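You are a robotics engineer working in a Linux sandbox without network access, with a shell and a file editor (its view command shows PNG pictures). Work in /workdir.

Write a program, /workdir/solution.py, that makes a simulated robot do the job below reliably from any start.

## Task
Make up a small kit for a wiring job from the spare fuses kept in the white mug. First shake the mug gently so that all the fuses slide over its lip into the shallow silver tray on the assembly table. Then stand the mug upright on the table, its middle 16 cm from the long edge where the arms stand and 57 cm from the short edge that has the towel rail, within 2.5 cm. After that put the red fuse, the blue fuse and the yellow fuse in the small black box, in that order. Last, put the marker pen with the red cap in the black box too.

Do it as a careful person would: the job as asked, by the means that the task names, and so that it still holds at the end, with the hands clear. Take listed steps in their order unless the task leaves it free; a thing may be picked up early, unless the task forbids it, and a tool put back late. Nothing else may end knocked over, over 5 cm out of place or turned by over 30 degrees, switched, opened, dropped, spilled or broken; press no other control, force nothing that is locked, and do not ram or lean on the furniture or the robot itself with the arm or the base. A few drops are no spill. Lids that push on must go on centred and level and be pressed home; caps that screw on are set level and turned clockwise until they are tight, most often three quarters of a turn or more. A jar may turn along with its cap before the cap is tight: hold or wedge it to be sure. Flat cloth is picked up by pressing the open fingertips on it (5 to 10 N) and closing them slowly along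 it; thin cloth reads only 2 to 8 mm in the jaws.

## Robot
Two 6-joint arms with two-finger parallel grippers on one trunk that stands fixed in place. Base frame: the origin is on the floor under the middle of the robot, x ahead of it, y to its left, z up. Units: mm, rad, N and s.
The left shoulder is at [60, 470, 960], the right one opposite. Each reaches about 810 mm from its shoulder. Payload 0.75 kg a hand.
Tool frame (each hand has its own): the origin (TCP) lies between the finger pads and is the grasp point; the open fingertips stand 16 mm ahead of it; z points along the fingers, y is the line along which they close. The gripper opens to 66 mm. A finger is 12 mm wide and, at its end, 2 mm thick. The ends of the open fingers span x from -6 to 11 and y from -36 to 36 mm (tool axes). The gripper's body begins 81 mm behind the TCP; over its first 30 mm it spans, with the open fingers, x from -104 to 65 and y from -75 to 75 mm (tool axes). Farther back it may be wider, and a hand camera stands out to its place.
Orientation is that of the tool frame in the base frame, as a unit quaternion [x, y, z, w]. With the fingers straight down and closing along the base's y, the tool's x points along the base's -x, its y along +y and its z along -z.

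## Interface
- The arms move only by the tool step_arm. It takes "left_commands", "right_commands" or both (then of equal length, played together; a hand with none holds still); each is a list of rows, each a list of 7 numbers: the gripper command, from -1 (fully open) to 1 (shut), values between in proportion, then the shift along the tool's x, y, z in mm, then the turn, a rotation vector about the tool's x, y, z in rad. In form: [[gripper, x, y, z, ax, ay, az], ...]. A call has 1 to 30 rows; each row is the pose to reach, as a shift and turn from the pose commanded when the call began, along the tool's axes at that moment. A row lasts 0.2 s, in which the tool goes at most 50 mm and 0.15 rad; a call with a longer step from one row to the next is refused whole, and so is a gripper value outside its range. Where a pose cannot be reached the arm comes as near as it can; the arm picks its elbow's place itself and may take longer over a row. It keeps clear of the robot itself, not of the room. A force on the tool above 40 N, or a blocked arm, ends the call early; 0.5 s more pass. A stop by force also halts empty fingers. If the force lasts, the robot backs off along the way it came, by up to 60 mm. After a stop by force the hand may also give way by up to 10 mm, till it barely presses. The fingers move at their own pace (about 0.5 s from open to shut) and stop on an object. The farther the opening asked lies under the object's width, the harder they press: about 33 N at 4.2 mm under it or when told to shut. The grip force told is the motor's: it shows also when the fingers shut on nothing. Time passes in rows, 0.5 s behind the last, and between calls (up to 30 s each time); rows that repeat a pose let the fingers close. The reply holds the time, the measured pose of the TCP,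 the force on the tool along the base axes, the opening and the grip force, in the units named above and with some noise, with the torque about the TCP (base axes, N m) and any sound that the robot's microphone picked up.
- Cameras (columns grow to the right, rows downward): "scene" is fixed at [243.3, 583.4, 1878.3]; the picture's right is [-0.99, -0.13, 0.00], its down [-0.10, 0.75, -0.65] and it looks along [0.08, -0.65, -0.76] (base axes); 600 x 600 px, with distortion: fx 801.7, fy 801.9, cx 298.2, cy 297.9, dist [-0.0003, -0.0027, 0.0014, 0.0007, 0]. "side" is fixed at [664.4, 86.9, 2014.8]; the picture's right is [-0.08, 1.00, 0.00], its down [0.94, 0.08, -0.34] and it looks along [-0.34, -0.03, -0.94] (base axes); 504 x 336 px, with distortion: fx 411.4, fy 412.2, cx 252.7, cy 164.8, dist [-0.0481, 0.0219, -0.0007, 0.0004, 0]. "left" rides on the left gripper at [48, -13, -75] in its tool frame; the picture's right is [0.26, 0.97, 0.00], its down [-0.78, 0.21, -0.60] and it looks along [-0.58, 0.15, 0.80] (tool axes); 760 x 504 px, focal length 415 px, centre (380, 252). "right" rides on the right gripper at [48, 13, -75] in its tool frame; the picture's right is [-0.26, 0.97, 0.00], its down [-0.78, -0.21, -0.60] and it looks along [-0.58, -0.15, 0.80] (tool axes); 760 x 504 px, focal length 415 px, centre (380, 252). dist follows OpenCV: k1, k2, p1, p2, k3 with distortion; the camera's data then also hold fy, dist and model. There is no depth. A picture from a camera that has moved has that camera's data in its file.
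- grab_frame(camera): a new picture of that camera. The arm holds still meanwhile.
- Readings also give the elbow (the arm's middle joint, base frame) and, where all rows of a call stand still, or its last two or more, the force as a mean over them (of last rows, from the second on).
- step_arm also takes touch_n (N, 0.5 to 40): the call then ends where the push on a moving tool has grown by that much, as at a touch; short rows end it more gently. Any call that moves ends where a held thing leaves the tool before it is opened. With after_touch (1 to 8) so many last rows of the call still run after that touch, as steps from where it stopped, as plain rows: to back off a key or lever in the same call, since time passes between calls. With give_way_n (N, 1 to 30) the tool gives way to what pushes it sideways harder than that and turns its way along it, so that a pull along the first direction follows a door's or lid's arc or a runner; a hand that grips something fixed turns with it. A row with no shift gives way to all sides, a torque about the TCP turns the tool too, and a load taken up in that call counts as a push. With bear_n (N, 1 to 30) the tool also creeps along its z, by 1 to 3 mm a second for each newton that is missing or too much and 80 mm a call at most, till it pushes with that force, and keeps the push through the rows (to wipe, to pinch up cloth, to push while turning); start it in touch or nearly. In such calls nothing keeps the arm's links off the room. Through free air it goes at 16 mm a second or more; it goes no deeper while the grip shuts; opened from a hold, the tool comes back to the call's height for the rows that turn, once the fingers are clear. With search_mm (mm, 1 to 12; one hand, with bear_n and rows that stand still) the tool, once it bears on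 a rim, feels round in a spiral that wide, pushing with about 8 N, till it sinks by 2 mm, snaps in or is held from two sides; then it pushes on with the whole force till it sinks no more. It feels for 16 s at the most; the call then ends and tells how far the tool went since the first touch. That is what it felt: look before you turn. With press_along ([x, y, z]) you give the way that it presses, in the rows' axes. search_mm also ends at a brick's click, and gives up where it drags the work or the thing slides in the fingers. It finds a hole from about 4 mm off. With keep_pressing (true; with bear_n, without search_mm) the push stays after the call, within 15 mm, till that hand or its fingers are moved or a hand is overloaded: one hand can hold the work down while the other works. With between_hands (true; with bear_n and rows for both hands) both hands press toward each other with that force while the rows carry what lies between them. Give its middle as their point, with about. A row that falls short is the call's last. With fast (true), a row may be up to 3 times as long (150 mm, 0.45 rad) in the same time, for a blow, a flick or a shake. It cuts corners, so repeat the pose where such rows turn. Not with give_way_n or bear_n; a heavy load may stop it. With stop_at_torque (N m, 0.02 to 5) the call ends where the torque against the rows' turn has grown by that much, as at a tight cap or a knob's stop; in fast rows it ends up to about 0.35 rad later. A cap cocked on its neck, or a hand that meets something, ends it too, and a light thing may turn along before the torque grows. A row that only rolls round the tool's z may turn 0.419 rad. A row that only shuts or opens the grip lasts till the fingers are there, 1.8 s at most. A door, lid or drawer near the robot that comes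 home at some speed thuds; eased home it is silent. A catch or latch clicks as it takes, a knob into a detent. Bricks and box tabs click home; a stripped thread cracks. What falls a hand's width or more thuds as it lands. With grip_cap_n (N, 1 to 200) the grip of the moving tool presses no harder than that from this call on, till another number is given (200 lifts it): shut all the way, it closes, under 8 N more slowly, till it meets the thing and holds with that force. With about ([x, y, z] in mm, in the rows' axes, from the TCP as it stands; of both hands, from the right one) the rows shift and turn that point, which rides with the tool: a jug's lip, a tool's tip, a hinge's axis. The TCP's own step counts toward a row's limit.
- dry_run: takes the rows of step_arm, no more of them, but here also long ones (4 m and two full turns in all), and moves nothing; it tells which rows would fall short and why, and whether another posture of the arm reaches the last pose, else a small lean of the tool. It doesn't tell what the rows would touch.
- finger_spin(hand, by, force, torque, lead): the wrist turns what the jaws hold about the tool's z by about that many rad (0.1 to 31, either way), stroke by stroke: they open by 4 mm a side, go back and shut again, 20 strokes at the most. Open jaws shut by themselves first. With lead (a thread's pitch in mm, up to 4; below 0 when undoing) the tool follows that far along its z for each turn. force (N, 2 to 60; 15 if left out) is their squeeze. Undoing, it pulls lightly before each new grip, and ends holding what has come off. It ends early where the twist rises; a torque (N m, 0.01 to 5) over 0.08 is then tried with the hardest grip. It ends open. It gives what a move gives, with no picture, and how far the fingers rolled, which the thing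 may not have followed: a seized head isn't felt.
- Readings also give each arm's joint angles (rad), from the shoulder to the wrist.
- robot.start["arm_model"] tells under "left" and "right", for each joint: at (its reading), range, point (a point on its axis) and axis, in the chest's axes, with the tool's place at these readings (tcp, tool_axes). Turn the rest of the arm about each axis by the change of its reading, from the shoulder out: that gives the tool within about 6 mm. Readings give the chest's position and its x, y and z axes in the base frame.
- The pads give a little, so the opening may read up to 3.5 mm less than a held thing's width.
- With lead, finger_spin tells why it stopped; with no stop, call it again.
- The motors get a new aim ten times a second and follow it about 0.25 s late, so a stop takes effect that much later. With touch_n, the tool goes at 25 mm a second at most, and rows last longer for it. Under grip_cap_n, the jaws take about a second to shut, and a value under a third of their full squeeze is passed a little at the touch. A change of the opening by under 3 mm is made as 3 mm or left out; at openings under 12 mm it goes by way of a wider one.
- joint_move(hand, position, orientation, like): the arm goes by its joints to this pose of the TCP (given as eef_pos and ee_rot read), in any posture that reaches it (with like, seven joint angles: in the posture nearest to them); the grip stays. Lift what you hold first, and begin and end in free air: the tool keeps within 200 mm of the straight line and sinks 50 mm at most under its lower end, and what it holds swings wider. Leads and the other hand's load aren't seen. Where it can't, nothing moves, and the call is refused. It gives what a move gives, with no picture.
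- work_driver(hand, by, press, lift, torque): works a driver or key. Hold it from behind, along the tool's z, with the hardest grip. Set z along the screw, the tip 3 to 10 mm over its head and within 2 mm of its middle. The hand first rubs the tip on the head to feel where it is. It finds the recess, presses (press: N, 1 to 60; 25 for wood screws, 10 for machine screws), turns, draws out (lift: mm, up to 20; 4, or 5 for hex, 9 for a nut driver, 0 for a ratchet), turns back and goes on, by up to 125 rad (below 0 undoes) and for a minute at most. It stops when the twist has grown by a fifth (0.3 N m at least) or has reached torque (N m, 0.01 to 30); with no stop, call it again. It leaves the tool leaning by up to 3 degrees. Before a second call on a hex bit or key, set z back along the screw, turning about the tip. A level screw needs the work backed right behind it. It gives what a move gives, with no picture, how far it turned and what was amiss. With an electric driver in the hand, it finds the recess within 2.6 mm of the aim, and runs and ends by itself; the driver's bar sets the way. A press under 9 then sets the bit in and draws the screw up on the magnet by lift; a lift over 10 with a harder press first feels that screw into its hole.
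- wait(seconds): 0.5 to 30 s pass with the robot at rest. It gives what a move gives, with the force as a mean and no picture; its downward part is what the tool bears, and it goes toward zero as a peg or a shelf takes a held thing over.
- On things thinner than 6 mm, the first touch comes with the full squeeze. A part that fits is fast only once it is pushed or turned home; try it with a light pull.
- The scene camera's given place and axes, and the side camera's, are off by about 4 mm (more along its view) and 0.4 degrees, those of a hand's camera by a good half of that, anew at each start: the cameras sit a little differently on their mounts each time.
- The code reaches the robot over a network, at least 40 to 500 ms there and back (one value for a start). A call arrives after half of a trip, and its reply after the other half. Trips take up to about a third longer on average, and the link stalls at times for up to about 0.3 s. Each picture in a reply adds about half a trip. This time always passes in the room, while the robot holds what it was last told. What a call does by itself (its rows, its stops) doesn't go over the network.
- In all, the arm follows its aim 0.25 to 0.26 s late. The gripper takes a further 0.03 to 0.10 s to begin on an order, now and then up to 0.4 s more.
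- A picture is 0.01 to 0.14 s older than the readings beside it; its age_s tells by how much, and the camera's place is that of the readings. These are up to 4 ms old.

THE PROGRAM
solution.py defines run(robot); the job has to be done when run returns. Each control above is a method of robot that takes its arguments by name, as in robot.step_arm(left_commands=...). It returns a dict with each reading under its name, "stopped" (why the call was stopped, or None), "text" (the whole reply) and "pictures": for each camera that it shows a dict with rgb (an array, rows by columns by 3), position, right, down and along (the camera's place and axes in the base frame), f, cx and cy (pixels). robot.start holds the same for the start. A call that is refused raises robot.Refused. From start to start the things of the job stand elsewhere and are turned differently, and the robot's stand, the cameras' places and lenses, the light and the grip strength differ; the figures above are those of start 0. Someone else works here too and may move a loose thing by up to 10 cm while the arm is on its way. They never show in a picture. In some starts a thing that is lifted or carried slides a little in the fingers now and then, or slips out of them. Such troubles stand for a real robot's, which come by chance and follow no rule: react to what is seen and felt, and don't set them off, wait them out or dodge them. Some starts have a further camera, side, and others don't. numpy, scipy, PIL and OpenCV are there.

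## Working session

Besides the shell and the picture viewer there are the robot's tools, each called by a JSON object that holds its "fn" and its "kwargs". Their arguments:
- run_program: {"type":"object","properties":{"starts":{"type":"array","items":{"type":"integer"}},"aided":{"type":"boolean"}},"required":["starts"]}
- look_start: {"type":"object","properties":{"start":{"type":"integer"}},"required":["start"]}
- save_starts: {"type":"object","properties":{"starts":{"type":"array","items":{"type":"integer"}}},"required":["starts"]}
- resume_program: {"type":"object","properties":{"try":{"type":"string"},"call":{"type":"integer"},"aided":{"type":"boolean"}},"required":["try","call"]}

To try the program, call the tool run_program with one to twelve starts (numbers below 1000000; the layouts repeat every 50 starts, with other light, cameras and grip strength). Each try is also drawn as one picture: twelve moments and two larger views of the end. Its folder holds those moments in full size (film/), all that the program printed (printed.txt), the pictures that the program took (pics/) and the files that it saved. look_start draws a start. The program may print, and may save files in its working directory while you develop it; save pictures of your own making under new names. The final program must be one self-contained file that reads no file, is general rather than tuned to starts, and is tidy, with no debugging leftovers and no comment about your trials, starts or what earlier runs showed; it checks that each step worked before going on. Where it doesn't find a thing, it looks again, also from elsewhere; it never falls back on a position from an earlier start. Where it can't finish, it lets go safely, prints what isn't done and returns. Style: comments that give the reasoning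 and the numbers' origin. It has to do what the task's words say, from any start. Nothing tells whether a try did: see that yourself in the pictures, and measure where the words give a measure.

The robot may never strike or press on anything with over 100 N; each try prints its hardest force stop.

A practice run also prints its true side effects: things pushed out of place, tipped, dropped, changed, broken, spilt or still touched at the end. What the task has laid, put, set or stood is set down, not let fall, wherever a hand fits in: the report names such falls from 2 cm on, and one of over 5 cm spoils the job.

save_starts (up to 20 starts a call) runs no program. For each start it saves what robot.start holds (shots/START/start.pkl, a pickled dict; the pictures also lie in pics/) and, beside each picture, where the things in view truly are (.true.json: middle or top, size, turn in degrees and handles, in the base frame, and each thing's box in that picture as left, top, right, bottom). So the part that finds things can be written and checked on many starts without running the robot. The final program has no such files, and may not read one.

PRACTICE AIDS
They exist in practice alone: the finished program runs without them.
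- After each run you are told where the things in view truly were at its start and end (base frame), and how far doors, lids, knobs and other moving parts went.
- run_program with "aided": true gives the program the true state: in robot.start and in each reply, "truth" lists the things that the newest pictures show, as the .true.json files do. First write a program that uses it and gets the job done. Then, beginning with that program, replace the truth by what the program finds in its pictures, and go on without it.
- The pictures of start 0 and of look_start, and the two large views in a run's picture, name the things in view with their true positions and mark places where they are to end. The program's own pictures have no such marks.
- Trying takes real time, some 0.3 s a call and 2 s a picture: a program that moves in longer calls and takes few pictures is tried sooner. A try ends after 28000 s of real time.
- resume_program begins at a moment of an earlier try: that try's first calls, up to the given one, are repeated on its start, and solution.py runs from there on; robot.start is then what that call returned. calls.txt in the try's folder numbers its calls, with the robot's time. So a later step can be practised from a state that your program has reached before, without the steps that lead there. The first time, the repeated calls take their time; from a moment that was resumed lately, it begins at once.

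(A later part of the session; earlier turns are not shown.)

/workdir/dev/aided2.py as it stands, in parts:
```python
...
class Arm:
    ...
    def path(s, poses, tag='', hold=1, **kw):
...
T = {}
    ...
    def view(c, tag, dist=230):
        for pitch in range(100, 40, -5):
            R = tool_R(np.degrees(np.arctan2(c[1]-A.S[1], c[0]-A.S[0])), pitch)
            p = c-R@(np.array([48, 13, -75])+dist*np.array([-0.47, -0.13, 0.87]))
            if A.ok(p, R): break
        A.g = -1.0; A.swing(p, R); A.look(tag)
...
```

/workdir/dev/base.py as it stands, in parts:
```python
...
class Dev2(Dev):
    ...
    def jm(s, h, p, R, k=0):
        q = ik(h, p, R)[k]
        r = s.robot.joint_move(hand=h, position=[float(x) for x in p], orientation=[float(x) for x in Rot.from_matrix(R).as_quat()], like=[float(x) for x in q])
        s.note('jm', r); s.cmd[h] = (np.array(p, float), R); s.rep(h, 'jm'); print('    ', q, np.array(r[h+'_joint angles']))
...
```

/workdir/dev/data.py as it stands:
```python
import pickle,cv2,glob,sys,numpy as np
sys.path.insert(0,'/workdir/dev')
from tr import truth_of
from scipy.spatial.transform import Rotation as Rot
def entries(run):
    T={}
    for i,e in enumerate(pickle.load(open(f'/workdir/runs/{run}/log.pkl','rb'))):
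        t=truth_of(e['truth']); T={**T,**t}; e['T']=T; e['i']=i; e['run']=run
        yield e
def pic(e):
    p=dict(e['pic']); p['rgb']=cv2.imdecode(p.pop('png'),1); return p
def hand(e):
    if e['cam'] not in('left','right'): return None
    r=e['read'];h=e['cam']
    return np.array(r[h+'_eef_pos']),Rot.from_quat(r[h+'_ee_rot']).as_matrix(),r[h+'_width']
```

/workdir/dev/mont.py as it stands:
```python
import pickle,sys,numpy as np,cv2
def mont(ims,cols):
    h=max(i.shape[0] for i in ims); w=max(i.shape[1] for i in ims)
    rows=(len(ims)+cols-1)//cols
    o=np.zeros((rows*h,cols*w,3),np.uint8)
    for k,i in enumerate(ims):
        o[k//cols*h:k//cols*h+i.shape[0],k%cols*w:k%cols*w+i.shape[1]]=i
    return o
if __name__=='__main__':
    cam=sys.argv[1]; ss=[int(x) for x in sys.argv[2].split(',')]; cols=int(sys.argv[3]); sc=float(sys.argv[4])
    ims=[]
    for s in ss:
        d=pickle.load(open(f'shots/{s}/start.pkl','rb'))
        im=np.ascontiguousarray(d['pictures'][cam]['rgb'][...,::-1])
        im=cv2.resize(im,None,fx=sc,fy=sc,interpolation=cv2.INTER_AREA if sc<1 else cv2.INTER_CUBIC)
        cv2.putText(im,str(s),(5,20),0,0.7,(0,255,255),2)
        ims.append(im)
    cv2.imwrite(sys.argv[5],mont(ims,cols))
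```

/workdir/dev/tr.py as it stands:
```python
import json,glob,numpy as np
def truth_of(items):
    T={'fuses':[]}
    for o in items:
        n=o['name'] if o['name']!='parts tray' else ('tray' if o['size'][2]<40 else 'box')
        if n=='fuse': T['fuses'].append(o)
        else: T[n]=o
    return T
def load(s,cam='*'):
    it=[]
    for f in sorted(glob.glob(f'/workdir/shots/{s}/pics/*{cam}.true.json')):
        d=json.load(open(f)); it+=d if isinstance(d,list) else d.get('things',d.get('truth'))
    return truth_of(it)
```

View /workdir/v/a.png

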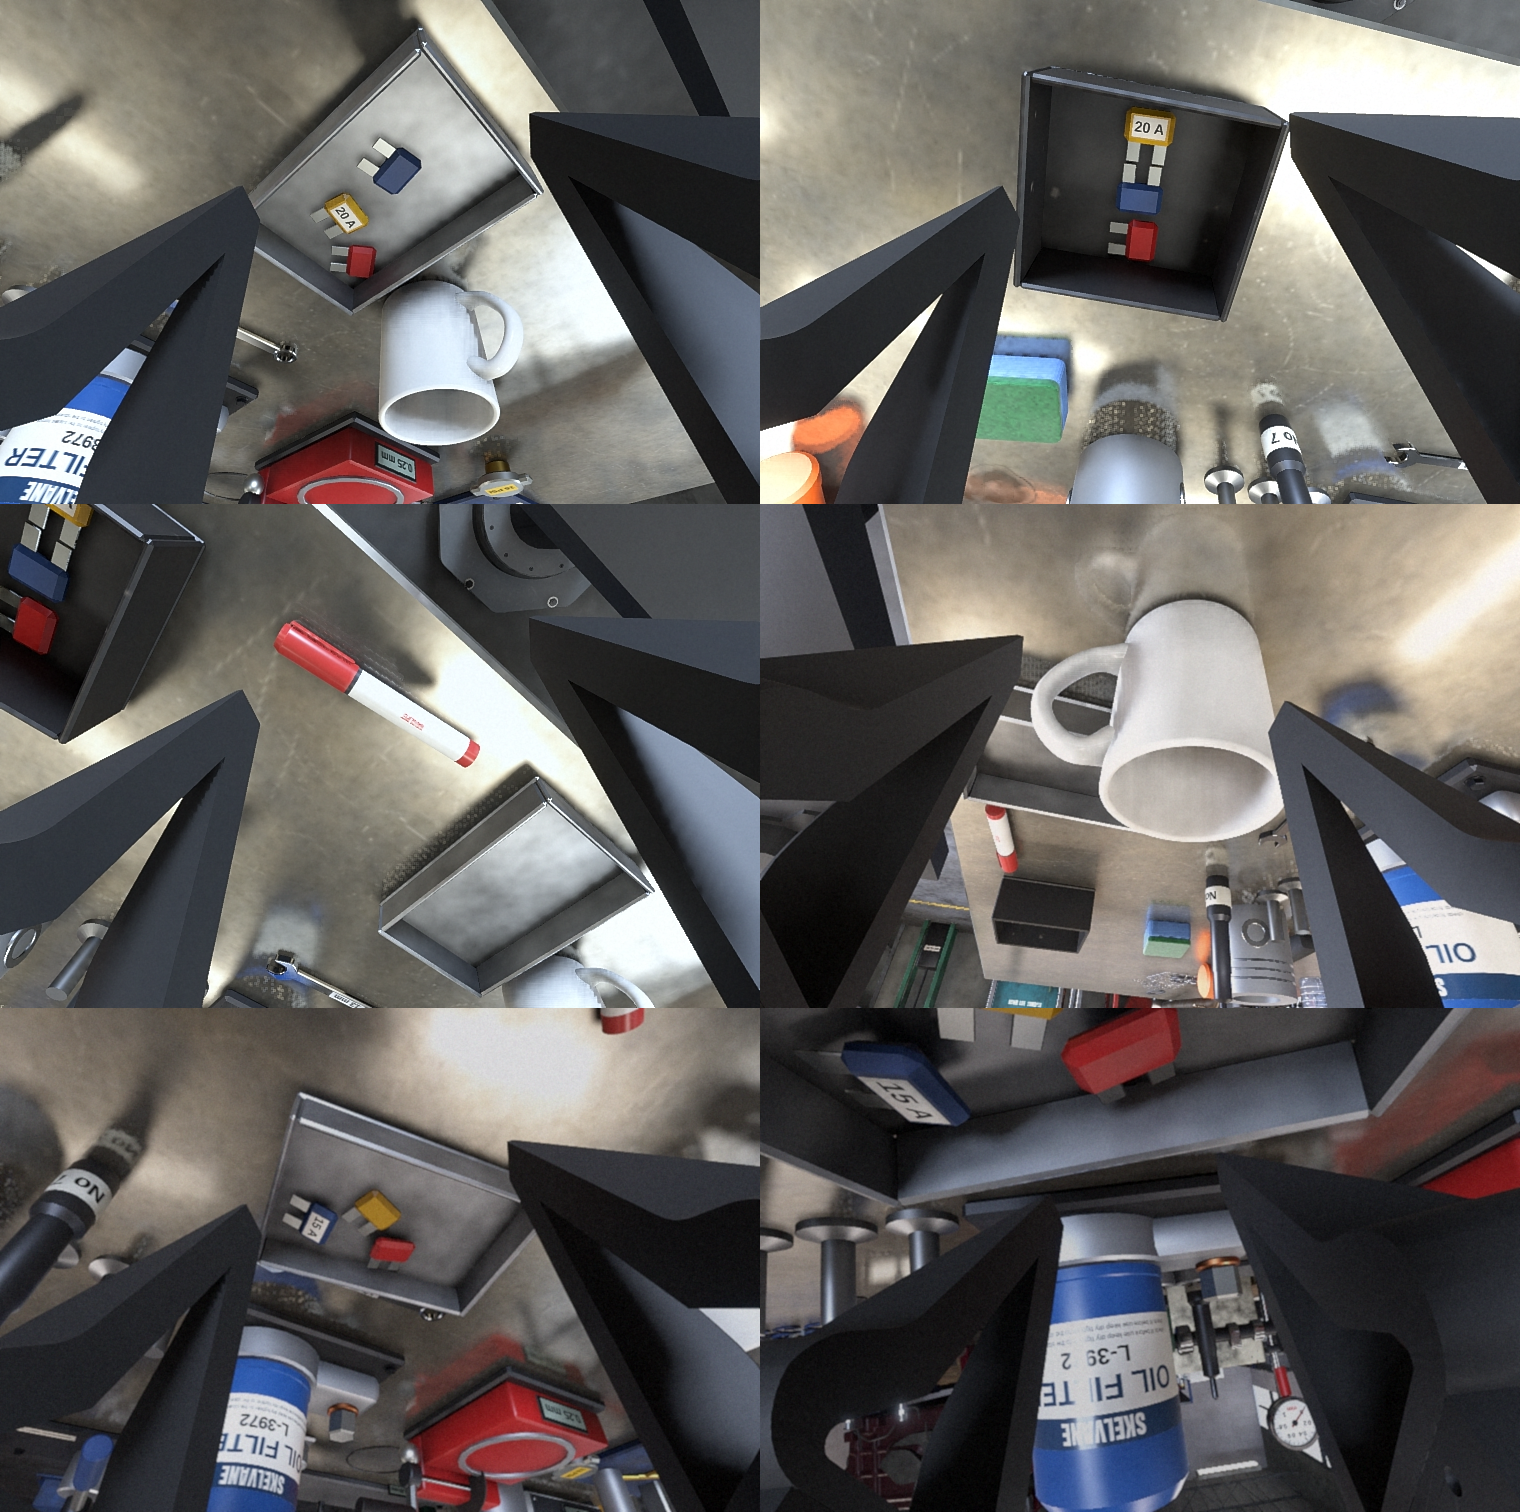

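```bash
cd /workdir && mkdir -p src && cat > src/10_geometry.py <<'E'
import cv2
import numpy as np
from scipy.spatial.transform import Rotation

UP = np.array([0.0, 0.0, 1.0])
TABLE = 920.0
RANDOM = np.random.default_rng(0)


def rot(vector):
    return Rotation.from_rotvec(vector).as_matrix()


def rotvec(matrix):
    return Rotation.from_matrix(matrix).as_rotvec()


def flat(angle):
    return np.array([np.cos(angle), np.sin(angle), 0.0])


def length(vector):
    return np.linalg.norm(vector, axis=-1)


def ramp(value, low, high):
    return np.clip((value - low) / (high - low), 0, 1)


def wrap(angle, period=2 * np.pi):
    return (angle + period / 2) % period - period / 2


def grid(*axes):
    return np.stack(np.meshgrid(*axes, indexing="ij"), -1).reshape(-1, len(axes)).astype(float)


def tool_axes(heading, pitch):
    """Tool that points along `heading`, `pitch` under the horizon, closing level."""
    return rot(heading * UP) @ rot([0, np.pi / 2 + pitch, 0])


def finger_corners(opening):
    """Both fingers as wedges (tool frame): [finger, tip or root, corner, xyz]."""
    wedge = np.array([[[x, y, z] for x, y in ((back, 0), (front, 0), (front, thick), (back, thick))]
                      for back, front, thick, z in ((-5, 9, 2, 16), (-20, 37, 25, -54))], float)
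    return np.array([(wedge + [0, opening / 2, 0]) * [1, side, 1] for side in (-1, 1)])
E
cat > src/20_vision.py <<'E'


EDGE, DARK, WHITE, RED, NOT_RED, NOT_DARK = range(6)
BINS = 12
NEUTRAL = 0.4


def line(points, spacing=8.0, radius=0.0, facing=(0, 0, 0), kind=EDGE, weight=1.0):
    """Marks along a polyline, as rows of point, tangent, facing, radius, kind and weight."""
    points = np.array(points, float)
    steps = length(np.diff(points, axis=0))
    ends = np.r_[0, np.cumsum(steps)]
    count = max(1, round(ends[-1] / spacing))
    marks = []
    for along in (np.arange(count) + 0.5) * ends[-1] / count:
        i = np.searchsorted(ends, along) - 1
        tangent = (points[i + 1] - points[i]) / steps[i]
        marks.append([*(points[i] + tangent * (along - ends[i])), *tangent, *facing, radius, kind, weight])
    return np.array(marks)


def tube(points, radius, spacing=8.0, **more):
    """Both outlines of a round bar."""
    return np.vstack([line(points, spacing, side * radius, **more) for side in (-1, 1)])


def ring(radius, height, count=24, outward=False, **more):
    marks = line([radius * flat(a) + height * UP for a in np.linspace(0, 2 * np.pi, 5 * count + 1)],
                 2 * np.pi * radius / count, **more)
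    marks[:, 6:8] = outward * marks[:, :2]
    return marks


def open_box(size, wall, floor):
    """Rim, foot and floor edges of a tray; the lower ones show from one side only."""
    marks = []
    for quarter in range(4):
        out, along = flat(quarter * np.pi / 2), flat((quarter + 1) * np.pi / 2)
        half_out, half_along = abs(out) @ size / 2, abs(along) @ size / 2
        for inset, height, facing, weight in ((0, size[2], 0, 1), (wall, size[2], 0, 1),
                                              (0, 0, 1, 0.5), (wall, floor, -1, 0.5)):
            middle = (half_out - inset) * out + height * UP
            marks.append(line([middle - (half_along - wall) * along, middle + (half_along - wall) * along],
                              14, facing=facing * out, weight=weight))
    return np.vstack(marks)


TRAY_SIZE = np.array([160.0, 110.0, 30.0])
BOX_SIZE = np.array([130.0, 120.0, 55.0])
WALL, FLOOR = 3.5, 4.0
HANDLE = [(41, 0, 78), (52, 0, 78), (62, 0, 74), (69, 0, 66), (72, 0, 55), (70, 0, 43), (63, 0, 31),
          (53, 0, 23), (41, 0, 19)]
SHAPES = {
    "tray": open_box(TRAY_SIZE, WALL, FLOOR),
    "box": np.vstack([open_box(BOX_SIZE, WALL, FLOOR), ring(45, 50, 12, kind=DARK, weight=3)]),
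    "mug": np.vstack([ring(39, 95), ring(34.5, 95, weight=0.5), ring(38.5, 2, outward=True),
                      tube([(0, 0, 5), (0, 0, 85)], 39, 12), tube(HANDLE, 5.5),
                      line(HANDLE, kind=WHITE), ring(36.5, 94, 12, kind=WHITE, weight=2)]),
    "pen": np.vstack([tube([(22, 0, 9), (66, 0, 9)], 9), tube([(-60, 0, 9), (20, 0, 9)], 8.3, weight=0.5),
                      line([(67, -6, 9), (67, 6, 9)], 4), line([(-67, -5, 9), (-67, 5, 9)], 4),
                      line([(26, 0, 9), (64, 0, 9)], kind=RED, weight=3),
                      tube([(26, 0, 9), (64, 0, 9)], 17, 20, kind=NOT_RED),
                      line([(-64, 0, 9), (-62, 0, 9)], kind=RED, weight=2),
                      line([(-54, 0, 9), (14, 0, 9)], 12, kind=WHITE, weight=1.5)]),
}


class View:
    """A picture with its camera, prepared for matching shapes against it."""

    def __init__(self, picture, hand=None):
        self.rgb = np.ascontiguousarray(picture["rgb"])
        self.eye = np.array(picture["position"], float)
        self.axes = np.array([picture["right"], picture["down"], picture["along"]], float)
        self.focal = np.array([picture["f"], picture.get("fy", picture["f"])], np.float32)
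        self.middle = np.array([picture["cx"], picture["cy"]], np.float32)
        if "dist" in picture:
            lens = np.array([[self.focal[0], 0, self.middle[0]], [0, self.focal[1], self.middle[1]], [0, 0, 1]])
            self.rgb = cv2.undistort(self.rgb, lens, np.array(picture["dist"], float))
        self.open = np.zeros(self.rgb.shape[:2], np.uint8)
        self.open[2:-2, 2:-2] = 1
        self.pivot = None
        if hand:
            self.pivot, axes, opening = hand
            for finger in finger_corners(opening):
                self.cover(self.pivot + finger.reshape(-1, 3) @ axes.T)
        self.logs = np.log(cv2.GaussianBlur(self.rgb.astype(np.float32), (0, 0), 0.8) + 12)
        self.gaps = self.edge_gaps()
        light = np.exp(self.logs.mean(axis=2)) - 12
        red = ramp(self.logs[..., 0] - self.logs[..., 1:].max(axis=2), 0.3, 0.7)
        white = ramp(light, 100, 160) * ramp(np.ptp(self.logs, axis=2), 0.45, 0.25)
        dark = ramp(light, 95, 55)
        self.colours = np.array([0 * red, dark, white, red, 1 - red, 1 - dark], np.float32)

    def pixels(self, points):
        seen = (points - self.eye) @ self.axes.T
        return seen[..., :2] / np.maximum(seen[..., 2:], 1) * self.focal + self.middle

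    def cover(self, points, margin=5):
        """Marks the outline of these points as hidden."""
        hull = cv2.convexHull(np.clip(self.pixels(points), -8000, 8000).astype(np.int32))
        cv2.fillConvexPoly(self.open, hull, 0)
        cv2.polylines(self.open, [hull], True, 0, 2 * margin)

    def edge_gaps(self):
        """For each of BINS directions, every pixel's distance to the nearest edge that runs that way."""
        slopes = [cv2.Sobel(self.logs, cv2.CV_32F, *order) for order in ((1, 0), (0, 1))]
        strength = np.hypot(*slopes)
        best = strength.argmax(axis=2)[..., None]
        dx, dy = (np.take_along_axis(slope, best, 2)[..., 0] for slope in slopes)
        level = 1000 * max(0.12, 2.5 * np.median(strength.max(axis=2)))
        edges = cv2.Canny((1000 * dx).astype(np.int16), (1000 * dy).astype(np.int16), 0.6 * level, level, L2gradient=True)
        direction = np.arctan2(dx, -dy) * BINS / np.pi
        edges = (edges > 0) & (self.open > 0)
        return np.array([cv2.distanceTransform(
            (~edges | (abs(wrap(direction - k, BINS)) > 1)).astype(np.uint8), cv2.DIST_L2, 3) for k in range(BINS)])

    def match(self, marks, poses, slack):
        """How well the marks fit at each pose, from 0 to 1, and the share of them that is in view."""
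        marks = marks.astype(np.float32)
        axes = (self.axes @ pose_axes(poses)).astype(np.float32)
        at, tangent, facing = (np.moveaxis(axes @ marks[:, i:i + 3].T, 1, 0) for i in (0, 3, 6))
        at = at + ((poses[:, :3] - self.eye) @ self.axes.T).T[..., None].astype(np.float32)
        seen = (facing * at).sum(axis=0) <= 0
        radius, kind, weight = marks[:, 9], marks[:, 10].astype(int), marks[:, 11]
        if radius.any():
            side = np.cross(tangent, at, axis=0)
            side /= (side * side).sum(axis=0) + 1
            sine = np.minimum((side * side).sum(axis=0) * radius ** 2, 0.9)
            at = (at + np.cross(tangent, side, axis=0) * radius ** 2
                  + side * radius * np.sqrt((1 - sine) / (side * side + 1e-12).sum(axis=0)))
        depth = np.maximum(at[2], 1)
        x, y = at[0] / depth, at[1] / depth
        rows, columns = self.open.shape
        u = np.clip(x * self.focal[0] + self.middle[0], 0, columns - 1).astype(int)
        v = np.clip(y * self.focal[1] + self.middle[1], 0, rows - 1).astype(int)
        seen &= (self.open[v, u] > 0) & (depth > 1)
        direction = np.arctan2(tangent[1] - y * tangent[2], tangent[0] - x * tangent[2])
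        gap = self.gaps[np.rint(direction * BINS / np.pi).astype(int) % BINS, v, u]
        fit = np.where(kind == EDGE, 1 / (1 + (gap / (0.7 + slack * self.focal[0] / depth)) ** 2),
                       self.colours[kind, v, u])
        weight = weight / weight.sum()
        return np.where(seen, fit, NEUTRAL) @ weight, seen @ weight


def pose_axes(poses):
    """Rotations of poses, which are rows of x, y, z, heading and a tilt about the base's x and y."""
    return rot(poses[..., 4:6] @ np.eye(2, 3)) @ rot(poses[..., 3:4] * UP)


def climb(score, start, spread, slacks, count=240):
    """Cross-entropy search for the best score near `start`; `spread` holds the first steps as rows."""
    best = start
    for slack in slacks:
        tries = np.vstack([best, start + RANDOM.normal(size=(count, len(spread))) @ spread])
        elite = tries[np.argsort(-score(tries, slack))[:count // 8]]
        best, spread = elite[0], np.vstack([(elite - start) / np.sqrt(len(elite))])
        start = elite.mean(axis=0)
    return best


def levelled(view, poses):
    """Where things seen at these poses truly stand."""
    if view.pivot is None:
        return poses[..., :3]
    untilt = rot(-poses[..., 4:6] @ np.eye(2, 3))
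    return view.pivot + (untilt @ (poses[..., :3] - view.pivot)[..., None])[..., 0]


def refine(view, marks, pose, slack=4.0):
    """Fits a shape that stands on the table; returns the pose, the score and the share in view."""
    spread = np.diag([slack, slack, 0, 0.02 * slack, 0, 0])
    if view.pivot is not None:
        ray = pose[:3] - view.eye
        spread = np.vstack([spread, [[*0.03 * ray, 0, 0, 0], [0, 0, 0, 0, 0.04, 0], [0, 0, 0, 0, 0, 0.04]]])

    def score(poses, slack):
        doubt = (length(poses[:, 4:6]) / 0.06) ** 2 + ((levelled(view, poses)[:, 2] - TABLE) / 5) ** 2
        return view.match(marks, poses, slack)[0] - 0.008 * doubt

    pose = climb(score, pose, spread, np.geomspace(slack, 0.6, 8 if view.pivot is None else 16))
    return pose, score(pose[None], 1.0)[0], view.match(marks, pose[None], 1.0)[1][0]


def search(view, marks, places, headings, keep=5):
    """Tries a shape at all places and headings and refines the best few; returns them best first."""
    poses = np.array([[x, y, TABLE, heading, 0, 0] for x, y in places for heading in headings])
    for step, slack, share in ((5, 7.0, 0.08), (1, 5.0, 0.3)):
        scores = np.concatenate([view.match(marks[::step], poses[i:i + 2000], slack)[0]
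                                 for i in range(0, len(poses), 2000)])
        poses = poses[np.argsort(-scores)[:max(100, int(share * len(poses)))]]
    found = []
    while len(poses) and len(found) < keep:
        found.append(refine(view, marks, poses[0]))
        poses = poses[(length(poses[:, :2] - poses[0, :2]) > 14) | (abs(wrap(poses[:, 3] - poses[0, 3])) > 0.3)]
    return sorted(found, key=lambda fit: -fit[1])
E
cat > dev/lib.py <<'E'
import glob,sys,pickle,time,cv2,numpy as np
sys.path.insert(0,'/workdir/dev')
from data import *
from tr import load
from mont import mont
np.set_printoptions(precision=1,suppress=True,linewidth=200)
for _f in sorted(glob.glob('/workdir/src/*.py')): exec(compile(open(_f).read(),_f,'exec'))
def true_pose(T,n):
    o=T['marker pen' if n=='pen' else n]; a=np.radians(o['yaw']); c=np.array(o['centre'],float)
    if n=='mug': c-=19*flat(a)
    return np.array([c[0],c[1],920,a,0,0])
def draw(view,marks,pose,im=None,col=(0,255,0),sc=1):
    if im is None:
        im=np.ascontiguousarray(view.rgb[...,::-1]).copy()
        cs,_=cv2.findContours(view.open,cv2.RETR_LIST,cv2.CHAIN_APPROX_SIMPLE); cv2.drawContours(im,cs,-1,(255,0,255),1)
        if sc!=1: im=cv2.resize(im,None,fx=sc,fy=sc,interpolation=cv2.INTER_CUBIC)
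    if marks is None: return im
    R=pose_axes(pose)
    for m in marks:
        P=pose[:3]+R@m[:3];t=R@m[3:6];c=P-view.eye
        if (R@m[6:9])@c>0: continue
        s=np.cross(t,c);d=np.linalg.norm(s);s/=d;r=m[9]
        P=P+np.cross(t,s)*r*r/d+s*r*np.sqrt(max(0,1-r*r/d/d))
        if (P-view.eye)@view.axes[2]<5: continue
        a,b=(np.clip(view.pixels(np.array([P-1.5*t,P+1.5*t]))*sc-0.5,-3000,3000)*16).astype(int)
        if m[10]==0: cv2.line(im,tuple(a),tuple(b),col,1,cv2.LINE_AA,4)
        else: cv2.circle(im,tuple((a+b)//2),24,(255,128,0),-1,cv2.LINE_AA,4)
    return im
E
cat > dev/t_scene.py <<'E'
from lib import *
starts=eval(sys.argv[1]); cam=sys.argv[2] if len(sys.argv)>2 else 'scene'
for s in starts:
    st=pickle.load(open(f'/workdir/shots/{s}/start.pkl','rb')); T=load(s)
    t=time.time(); v=View(st['pictures'][cam]); out=f'{s:3d} '
    places=grid(np.arange(200,720,8),np.arange(-560,400,8))
    uv=v.pixels(np.c_[places,np.full(len(places),940)]); places=places[((uv>0)&(uv<v.open.shape[::-1])).all(1)]
    for n,hs in (('mug',np.arange(0,360,20)),('tray',np.arange(0,180,10)),('box',np.arange(0,180,10)),('pen',np.arange(0,360,12))):
        F=search(v,SHAPES[n],places,np.radians(hs)); p=F[0][0]; tp=true_pose(T,n)
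        e=p[:2]-tp[:2]; ea=np.degrees(wrap(p[3]-tp[3],np.pi if n in('tray','box') else 2*np.pi))
        o=[f[1] for f in F if length(f[0][:2]-p[:2])>25]
        out+=f'| {n} {e[0]:4.0f} {e[1]:4.0f} {ea:4.0f} s{F[0][1]:.2f}/{max(o+[0]):.2f}'+(' BAD' if length(e)>25 or abs(ea)>10 else '')
    print(out,f'{time.time()-t:.0f}s',flush=True)
E
cd dev && python3 t_scene.py "range(8)"
```

```text
  0 | mug   -5   -1    1 s0.77/0.00| tray   -7    2   -1 s0.75/0.48| box  -10    7    1 s0.77/0.66| pen   -8   -2   -1 s0.94/0.62 5s
  1 | mug    4    2   -4 s0.70/0.00| tray    6    0    1 s0.72/0.60| box    5    1   -0 s0.72/0.68| pen    5   -0    1 s0.91/0.72 5s
  2 | mug    0   -6   -0 s0.69/0.00| tray    4   -5   -0 s0.69/0.00| box    5   -2    1 s0.75/0.64| pen    4   -5   -0 s0.90/0.71 3s
  3 | mug   -2   -6   -2 s0.72/0.00| tray   -2   -8   -0 s0.77/0.52| box   -3  -10   -0 s0.79/0.64| pen   -4   -9   -1 s0.93/0.67 3s
  4 | mug   -5   -1    1 s0.70/0.00| tray   -1   -6   -1 s0.65/0.48| box   -3   -4   -1 s0.77/0.68| pen   -3   -4   -2 s0.87/0.76 3s
  5 | mug    1    2   -1 s0.76/0.55| tray    2    4    1 s0.79/0.53| box    4    7    1 s0.76/0.69| pen    6    1    1 s0.92/0.75 3s
  6 | mug    3    1    1 s0.75/0.00| tray    2    7    0 s0.75/0.52| box    6    9    0 s0.73/0.67| pen    5    2    0 s0.97/0.71 3s
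  7 | mug   -8   -0   -1 s0.69/0.00| tray   -4   -3   -0 s0.71/0.53| box   -5   -3    1 s0.77/0.00| pen   -9   -2   -0 s0.93/0.74 3s
```

```bash
cd /workdir/dev && (OMP_NUM_THREADS=1 OPENBLAS_NUM_THREADS=1 python3 t_scene.py "range(8,50)" > ../v/scene.txt &) ; cat > t_hand.py <<'E'
from lib import *
runs=sys.argv[1].split(','); name=sys.argv[2]; tags=sys.argv[3].split(','); ims=[]
for run in runs:
    cnt={}
    for e in entries(run):
        if e['tag'] not in tags or e['cam']=='scene': continue
        cnt[e['tag']]=cnt.get(e['tag'],0)+1
        if cnt[e['tag']]>int(sys.argv[4]): continue
        v=View(pic(e),hand(e)); tp=true_pose(e['T'],name); t=time.time()
        F=search(v,SHAPES[name],tp[:2]+grid(np.arange(-30,31,5),np.arange(-30,31,5)),tp[3]+np.radians([-8,-4,0,4,8]),3)
        p,s,seen=F[0]
        print(run[4:],e['tag'],'err',levelled(v,p)-tp[:3],'yaw %.1f'%np.degrees(wrap(p[3]-tp[3])),'tilt',np.degrees(p[4:]),'s',' '.join('%.2f'%f[1] for f in F),'seen %.2f'%seen,'%.1fs'%(time.time()-t))
        ims.append(draw(v,SHAPES[name],p))
sel=eval(sys.argv[5]) if len(sys.argv)>5 else range(min(6,len(ims)))
cv2.imwrite('../v/a.png',mont([ims[i] for i in sel],2))
E
export OMP_NUM_THREADS=1 OPENBLAS_NUM_THREADS=1; python3 t_hand.py 009_start3,011_start2,011_start4,011_start6 tray tray_far,fuse_hover 2 "[0,1,4,5]"
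```

```text
start3 tray_far err [ 5.2 -8.9 -6. ] yaw -0.6 tilt [-2.8 -0.3] s 0.81 0.81 0.81 seen 0.83 0.1s
start3 fuse_hover err [ 8.1  0.6 -3.4] yaw -1.2 tilt [-3.7  1.9] s 0.56 0.55 0.54 seen 0.37 0.1s
start3 tray_far err [ 8.4 -8.3 -4.1] yaw -0.8 tilt [-2.9  0.7] s 0.81 0.81 0.80 seen 0.83 0.1s
start3 fuse_hover err [ 1.6 -2.7 -4.6] yaw -0.5 tilt [-3.8 -0.9] s 0.58 0.57 0.54 seen 0.40 0.1s
start2 tray_far err [-1.7 -1.2 -0.2] yaw -4.4 tilt [-0.7 -0.5] s 0.76 0.76 0.60 seen 0.69 0.1s
start2 fuse_hover err [-6.8  5.9 -1.5] yaw -5.3 tilt [0.2 0.1] s 0.54 0.54 0.54 seen 0.26 0.1s
start2 tray_far err [-3.2 -1.7 -0.5] yaw -4.7 tilt [-0.5 -0.6] s 0.77 0.77 0.77 seen 0.70 0.1s
start2 fuse_hover err [-2.2  1.7 -0.5] yaw -6.0 tilt [-2.4 -0.4] s 0.54 0.54 0.52 seen 0.25 0.1s
start4 tray_far err [-1.7  6.  -2.6] yaw 0.3 tilt [ 1.5 -0. ] s 0.77 0.76 0.60 seen 0.73 0.1s
start4 fuse_hover err [-1.5  6.7 -0.8] yaw -1.7 tilt [ 0. -1.] s 0.57 0.56 0.54 seen 0.36 0.1s
start4 tray_far err [-1.4  5.5 -1.6] yaw 0.8 tilt [1.5 0.3] s 0.77 0.77 0.77 seen 0.71 0.1s
start4 fuse_hover err [-2.   6.3  0.8] yaw 0.2 tilt [ 2.4 -0.8] s 0.64 0.64 0.64 seen 0.50 0.1s
start6 tray_far err [ 4.  10.1 -1.3] yaw -2.5 tilt [-1.2 -2.5] s 0.78 0.77 0.77 seen 0.75 0.1s
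start6 fuse_hover err [ 6.4  8.9 -4.1] yaw 2.7 tilt [0.6 0.4] s 0.52 0.50 0.50 seen 0.26 0.1s
start6 tray_far err [ 2.7 11.4 -1.2] yaw -2.8 tilt [-1.6 -2.7] s 0.76 0.76 0.76 seen 0.72 0.1s
start6 fuse_hover err [ 6.5 10.5 -4.1] yaw -3.3 tilt [-1.4  0. ] s 0.53 0.51 0.50 seen 0.26 0.1s
```

View /workdir/v/a.png

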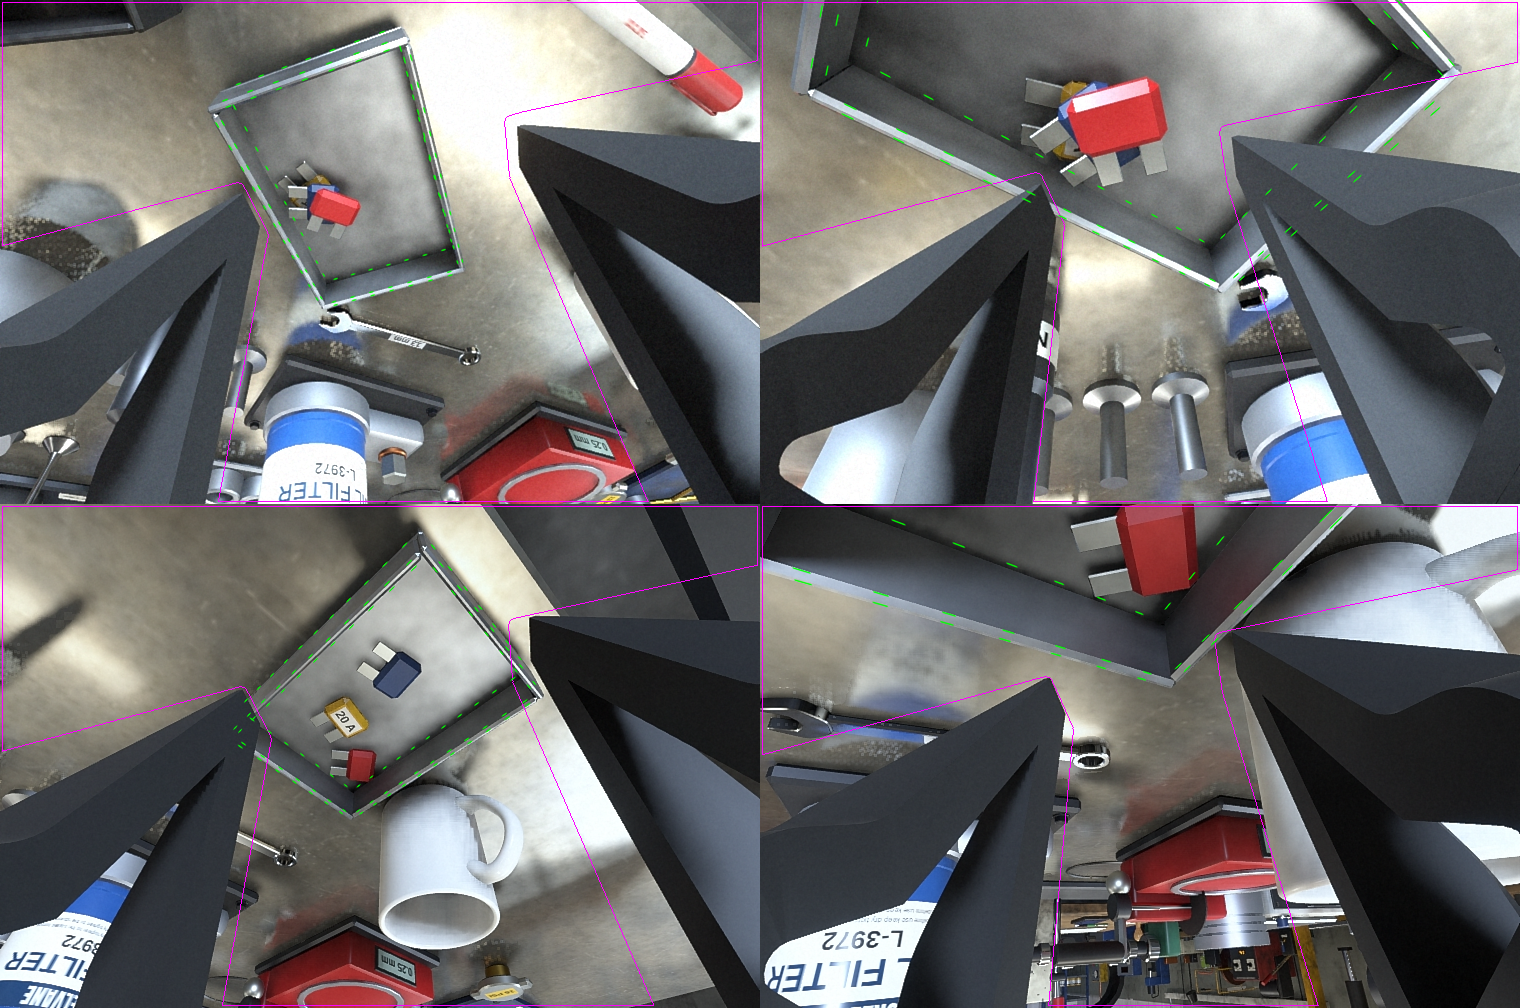

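```bash
cd /workdir/dev && export OMP_NUM_THREADS=1 OPENBLAS_NUM_THREADS=1; cat > t_finger.py <<'E'
from lib import *
V=[]
for s in range(0,50,2):
    st=pickle.load(open(f'/workdir/shots/{s}/start.pkl','rb'))
    for h in('left','right'):
        v=View(st['pictures'][h]); v.gaps=v.gaps.astype(np.float16); v.logs=None; v.colours=np.zeros((6,1,1),np.float32)*np.ones((1,504,760),np.float32)[:, :1, :1]; v.colours=np.broadcast_to(v.colours,(6,504,760))
        V.append([v,np.array(st[h+'_eef_pos']),Rotation.from_quat(st[h+'_ee_rot']).as_matrix(),st[h+'_width'],np.zeros(3),h])
def fm(q,w,R):
    xf,xb,sf,sb,t0,st,inc=q; M=[]
    for side in(-1,1):
        P=lambda x,y,d:np.array([x,side*(w/2+y+inc*d),16-d])
        M+=[line([P(xf,0,1),P(xf+sf*36,0,36)],4),line([P(xb,0,1),P(xb-sb*50,0,50)],5),line([P(xf,t0,1),P(xf+sf*36,t0+st*36,36)],4),line([P(xf-1,0,0),P(xb+1,0,0)],2)]
    M=np.vstack(M); M[:,:3]=M[:,:3]@R.T; M[:,3:6]=M[:,3:6]@R.T; return M
q=np.array([8.3,-3,0.34,0.13,1,0.33,0.0])
for it in range(4):
    for x in V:
        v,p,R,w,_,h=x; M=fm(q,w,R)
        sc=lambda d,s: v.match(M,np.c_[p+d@R.T,np.zeros((len(d),3))],s)[0]-0.003*(d*d).sum(1)/4
        x[4]=climb(sc,np.zeros(3),2.5*np.eye(3),np.geomspace(2,0.2,10))
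    D=np.array([x[4] for x in V]); m=np.median(D,0)
    print('mean',m,'std',D.std(0))
    q[:2]+=m[0]
    for x in V: x[4][0]-=m[0]; x[4][2]-=m[2]
    def tot(Q,s): return np.array([np.mean([v.match(fm(q,w,R),np.r_[p+R@d,0,0,0][None],s)[0][0] for v,p,R,w,d,h in V[it%2::4]]) for q in Q])
    q=climb(tot,q,np.diag([.7,.7,.03,.03,.5,.03,.02]),np.geomspace(1,0.25,6),48); print(np.round(q*100)/1,tot(q[None],0.3)*100,flush=True)
ims=[]
for v,p,R,w,d,h in V[:4]: ims.append(draw(v,fm(q,w,R),np.r_[p+R@d,0,0,0])[60:400])
cv2.imwrite('../v/a.png',mont(ims,2))
E
python3 t_finger.py; cat ../v/scene.txt | awk '{print}' | grep -c . ; grep BAD ../v/scene.txt
```

```text
mean [ 0.6 -0.4 -1.2] std [1.9 1.6 1.9]
[ 809. -145.   27.   17.   80.   29.    2.] [56.4]
mean [ 0.2 -0.2  0.5] std [1.9 1.6 2.2]
[ 904. -165.   23.   15.  102.   29.    2.] [77.5]
mean [-0.1 -0.2  0.4] std [1.9 1.6 2.3]
[ 911. -242.   22.   19.  116.   31.    4.] [78.5]
mean [-0.  -0.2 -0.6] std [1.9 1.6 2.2]
[ 888. -255.   21.   19.  124.   33.    4.] [81.6]
20
```

View /workdir/v/a.png

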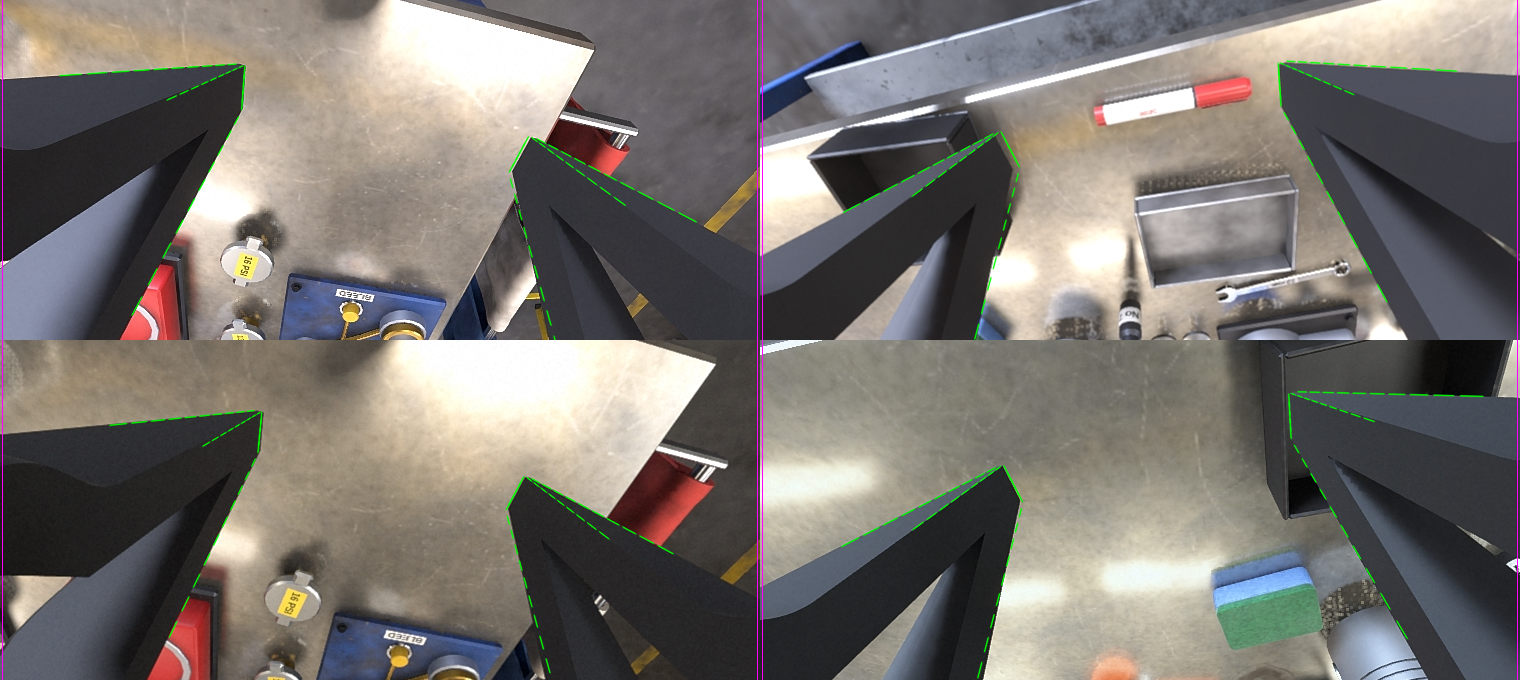

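```bash
cd /workdir && export OMP_NUM_THREADS=1 OPENBLAS_NUM_THREADS=1; python3 - <<'E'
s=open('src/10_geometry.py').read()
s=s[:s.index("def finger_corners")]+'''def finger_corners(opening):
    """Both fingers' cross-sections from tip to root (tool frame): [finger, section, corner, xyz]."""
    sections = []
    for depth, front in ((0, 8.9), (42, 17.7), (58, 31), (72, 33)):
        back, inner, outer = -2.5 - 0.19 * depth, 0.04 * depth, 1.2 + 0.37 * min(depth, 64)
        sections.append([[x, opening / 2 + y, 16 - depth]
                         for x, y in ((back, inner), (front, inner), (front, outer), (back, outer))])
    return np.array([sections, sections]) * [[[[1, -1, 1]]], [[[1, 1, 1]]]]
'''
open('src/10_geometry.py','w').write(s)
s=open('src/20_vision.py').read()
s=s.replace('''                self.cover(self.pivot + finger.reshape(-1, 3) @ axes.T)
''','''                for i in range(3):
                    self.cover(self.pivot + finger[i:i + 2].reshape(-1, 3) @ axes.T)
''')
s=s.replace('''        best, spread = elite[0], np.vstack([(elite - start) / np.sqrt(len(elite))])
''','''        best, spread = elite[0], (elite - start) / np.sqrt(len(elite))
''').replace("count=240","count=400").replace("count // 8","count // 6").replace("8 if view.pivot is None else 16","8 if view.pivot is None else 20")
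s+='''

def mount_error(picture, tcp, axes, opening):
    """How far the fingers show from where they should (tool axes), and the score of that fit."""
    marks = []
    for tip, root in finger_corners(opening)[:, :2] @ axes.T:
        marks += [line([tip[0], tip[1]], 2), line([tip[0], root[0]], 4), line([tip[2], root[2]], 4)]
    view, marks = View(picture), np.vstack(marks)

    def score(shifts, slack):
        poses = np.c_[tcp + shifts @ axes.T, 0 * shifts]
        return view.match(marks, poses, slack)[0] - 0.001 * length(shifts) ** 2

    shift = climb(score, np.zeros(3), 2.5 * np.eye(3), np.geomspace(2, 0.2, 10))
    return shift, score(shift[None], 0.3)[0]
'''
open('src/20_vision.py','w').write(s)
open('dev/lib.py','a').write('''
_M={}
def view_of(e):
    p=pic(e); h=hand(e)
    if h:
        key=(e['run'],e['cam'])
        if key not in _M:
            st=[x for x in entries(e['run']) if x['cam']==e['cam'] and hand(x)[2]>60][:3]
            _M[key]=max((mount_error(pic(x),*hand(x)) for x in st),key=lambda x:x[1])[0]
        p['position']=p['position']-h[1]@_M[key]
    return View(p,h)
''')
s=open('dev/t_hand.py').read().replace("View(pic(e),hand(e))","view_of(e)"); open('dev/t_hand.py','w').write(s)
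E
cd dev; cat > t_dims.py <<'E'
from lib import *
runs='009_start3,011_start2,011_start4,011_start6'.split(',')
for run in runs:
    print(run,[(np.round(m[0],1).tolist(),round(m[1],2)) for m in (mount_error(pic(x),*hand(x)) for x in [x for x in entries(run) if x['cam']=='right' and hand(x)[2]>40][:5])])
for name,tags,size in (('tray',('tray_far',),TRAY_SIZE),('box',('box_after',),BOX_SIZE)):
    V=[]
    for run in runs:
        for e in [e for e in entries(run) if e['tag'] in tags][:2]:
            v=view_of(e); tp=true_pose(e['T'],name)
            V.append((v,search(v,SHAPES[name],tp[:2]+grid(np.arange(-30,31,5),np.arange(-30,31,5)),tp[3]+np.radians([-8,-4,0,4,8]),2)[0][0]))
    def shape(q):
        wall,floor,foot,iw,h=q; marks=[]
        for quarter in range(4):
            out, along = flat(quarter * np.pi / 2), flat((quarter + 1) * np.pi / 2)
            ho, ha = abs(out) @ size / 2, abs(along) @ size / 2
            for inset, height, facing, weight in ((0, size[2]-h, 0, 1), (wall, size[2], 0, 1),(foot, 0, 1, 1), (iw, floor, -1, 1)):
                m = (ho - inset) * out + height * UP
                marks.append(line([m - (ha - 4) * along, m + (ha - 4) * along],14, facing=facing * out, weight=weight))
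        return np.vstack(marks)
    q=np.array([3.5,4,0,3.5,0])
    for it in range(4):
        tot=lambda Q,s: np.array([np.mean([v.match(M,p[None],s)[0][0] for v,p in V]) for M in map(shape,Q)])
        q=climb(tot,q,np.eye(5)*1.0,np.geomspace(1,0.3,5),60)
        M=shape(q); V=[(v,refine(v,M,p,1.5)[0]) for v,p in V]; print(name,q,(100*tot(q[None],0.5)),[round(levelled(v,p)[2]-920,1) for v,p in V],flush=True)
E
python3 t_dims.py | sed 's/np.float64//g;s/np.float32//g'; grep -c . ../v/scene.txt; grep BAD ../v/scene.txt
```

```text
009_start3 [([-0.5, 1.1, -1.5], (0.83)), ([-0.4, 1.1, -1.8], (0.78)), ([-0.1, 1.3, -2.0], (0.82)), ([-5.1, 2.7, -6.0], (0.42)), ([-0.4, 0.8, -1.2], (0.86))]
011_start2 [([2.7, 2.4, -3.8], (0.82)), ([2.8, 2.5, -3.6], (0.8)), ([2.8, 2.4, -3.2], (0.78)), ([2.9, 3.0, -3.6], (0.84)), ([3.0, 2.7, -3.9], (0.8))]
011_start4 [([-2.1, -0.1, 2.5], (0.83)), ([-1.9, -0.9, 1.9], (0.7)), ([-2.1, -0.8, 1.8], (0.75)), ([-1.6, -0.9, 2.5], (0.7)), ([-2.1, -0.3, 2.2], (0.8))]
011_start6 [([-0.4, 0.4, 0.2], (0.87)), ([-0.2, 0.6, -0.4], (0.82)), ([0.0, 0.4, -0.6], (0.79)), ([-0.5, 0.5, 0.2], (0.87)), ([-0.1, 0.5, -0.2], (0.8))]
tray [ 3.5  4.9 -0.1  1.9 -0.1] [72.3] [(-4.3), (-5.1), (-3.1), (-2.2), (2.4), (0.9), (-4.3), (-3.9)]
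tray [ 3.5  4.9 -0.1  1.9 -0.1] [72.3] [(-4.3), (-5.1), (-3.1), (-2.1), (2.4), (0.9), (-4.3), (-3.9)]
tray [ 3.5  4.9 -0.1  1.9 -0.1] [72.4] [(-4.3), (-5.1), (-3.1), (-2.1), (2.4), (1.1), (-4.3), (-4.6)]
tray [ 3.5  4.9 -0.1  1.9 -0.1] [72.4] [(-4.3), (-5.1), (-3.1), (-2.1), (2.4), (1.1), (-4.3), (-4.6)]
box [ 3.8  4.3  0.2  3.3 -0.4] [70.9] [(-2.1), (-2.7), (-2.3), (-2.2), (-2.4), (-3.7)]
box [ 3.8  4.3  0.2  3.3 -0.4] [71.] [(-2.0), (-2.5), (-2.3), (-2.2), (-2.4), (-3.7)]
box [ 3.8  4.3  0.2  3.3 -0.4] [71.] [(-2.0), (-2.2), (-2.3), (-2.2), (-2.4), (-3.8)]
box [ 3.8  4.3  0.2  3.3 -0.4] [71.] [(-2.0), (-2.2), (-2.3), (-2.1), (-2.4), (-3.8)]
37
 28 | mug   13    8  -14 s0.72/0.00 BAD| tray   15    7    1 s0.78/0.54| box   17    4    1 s0.79/0.66| pen   14    5    1 s0.89/0.67 3s
 40 | mug    2    2  134 s0.68/0.00 BAD| tray    2    3   -0 s0.71/0.57| box    4    7   -1 s0.75/0.00| pen    3    1   -2 s0.92/0.00 3s
 44 | mug   -9   -2  -79 s0.64/0.00 BAD| tray   -8   -2    0 s0.68/0.47| box   -7   -4    0 s0.77/0.66| pen  -11   -0   -1 s0.89/0.69 3s
```

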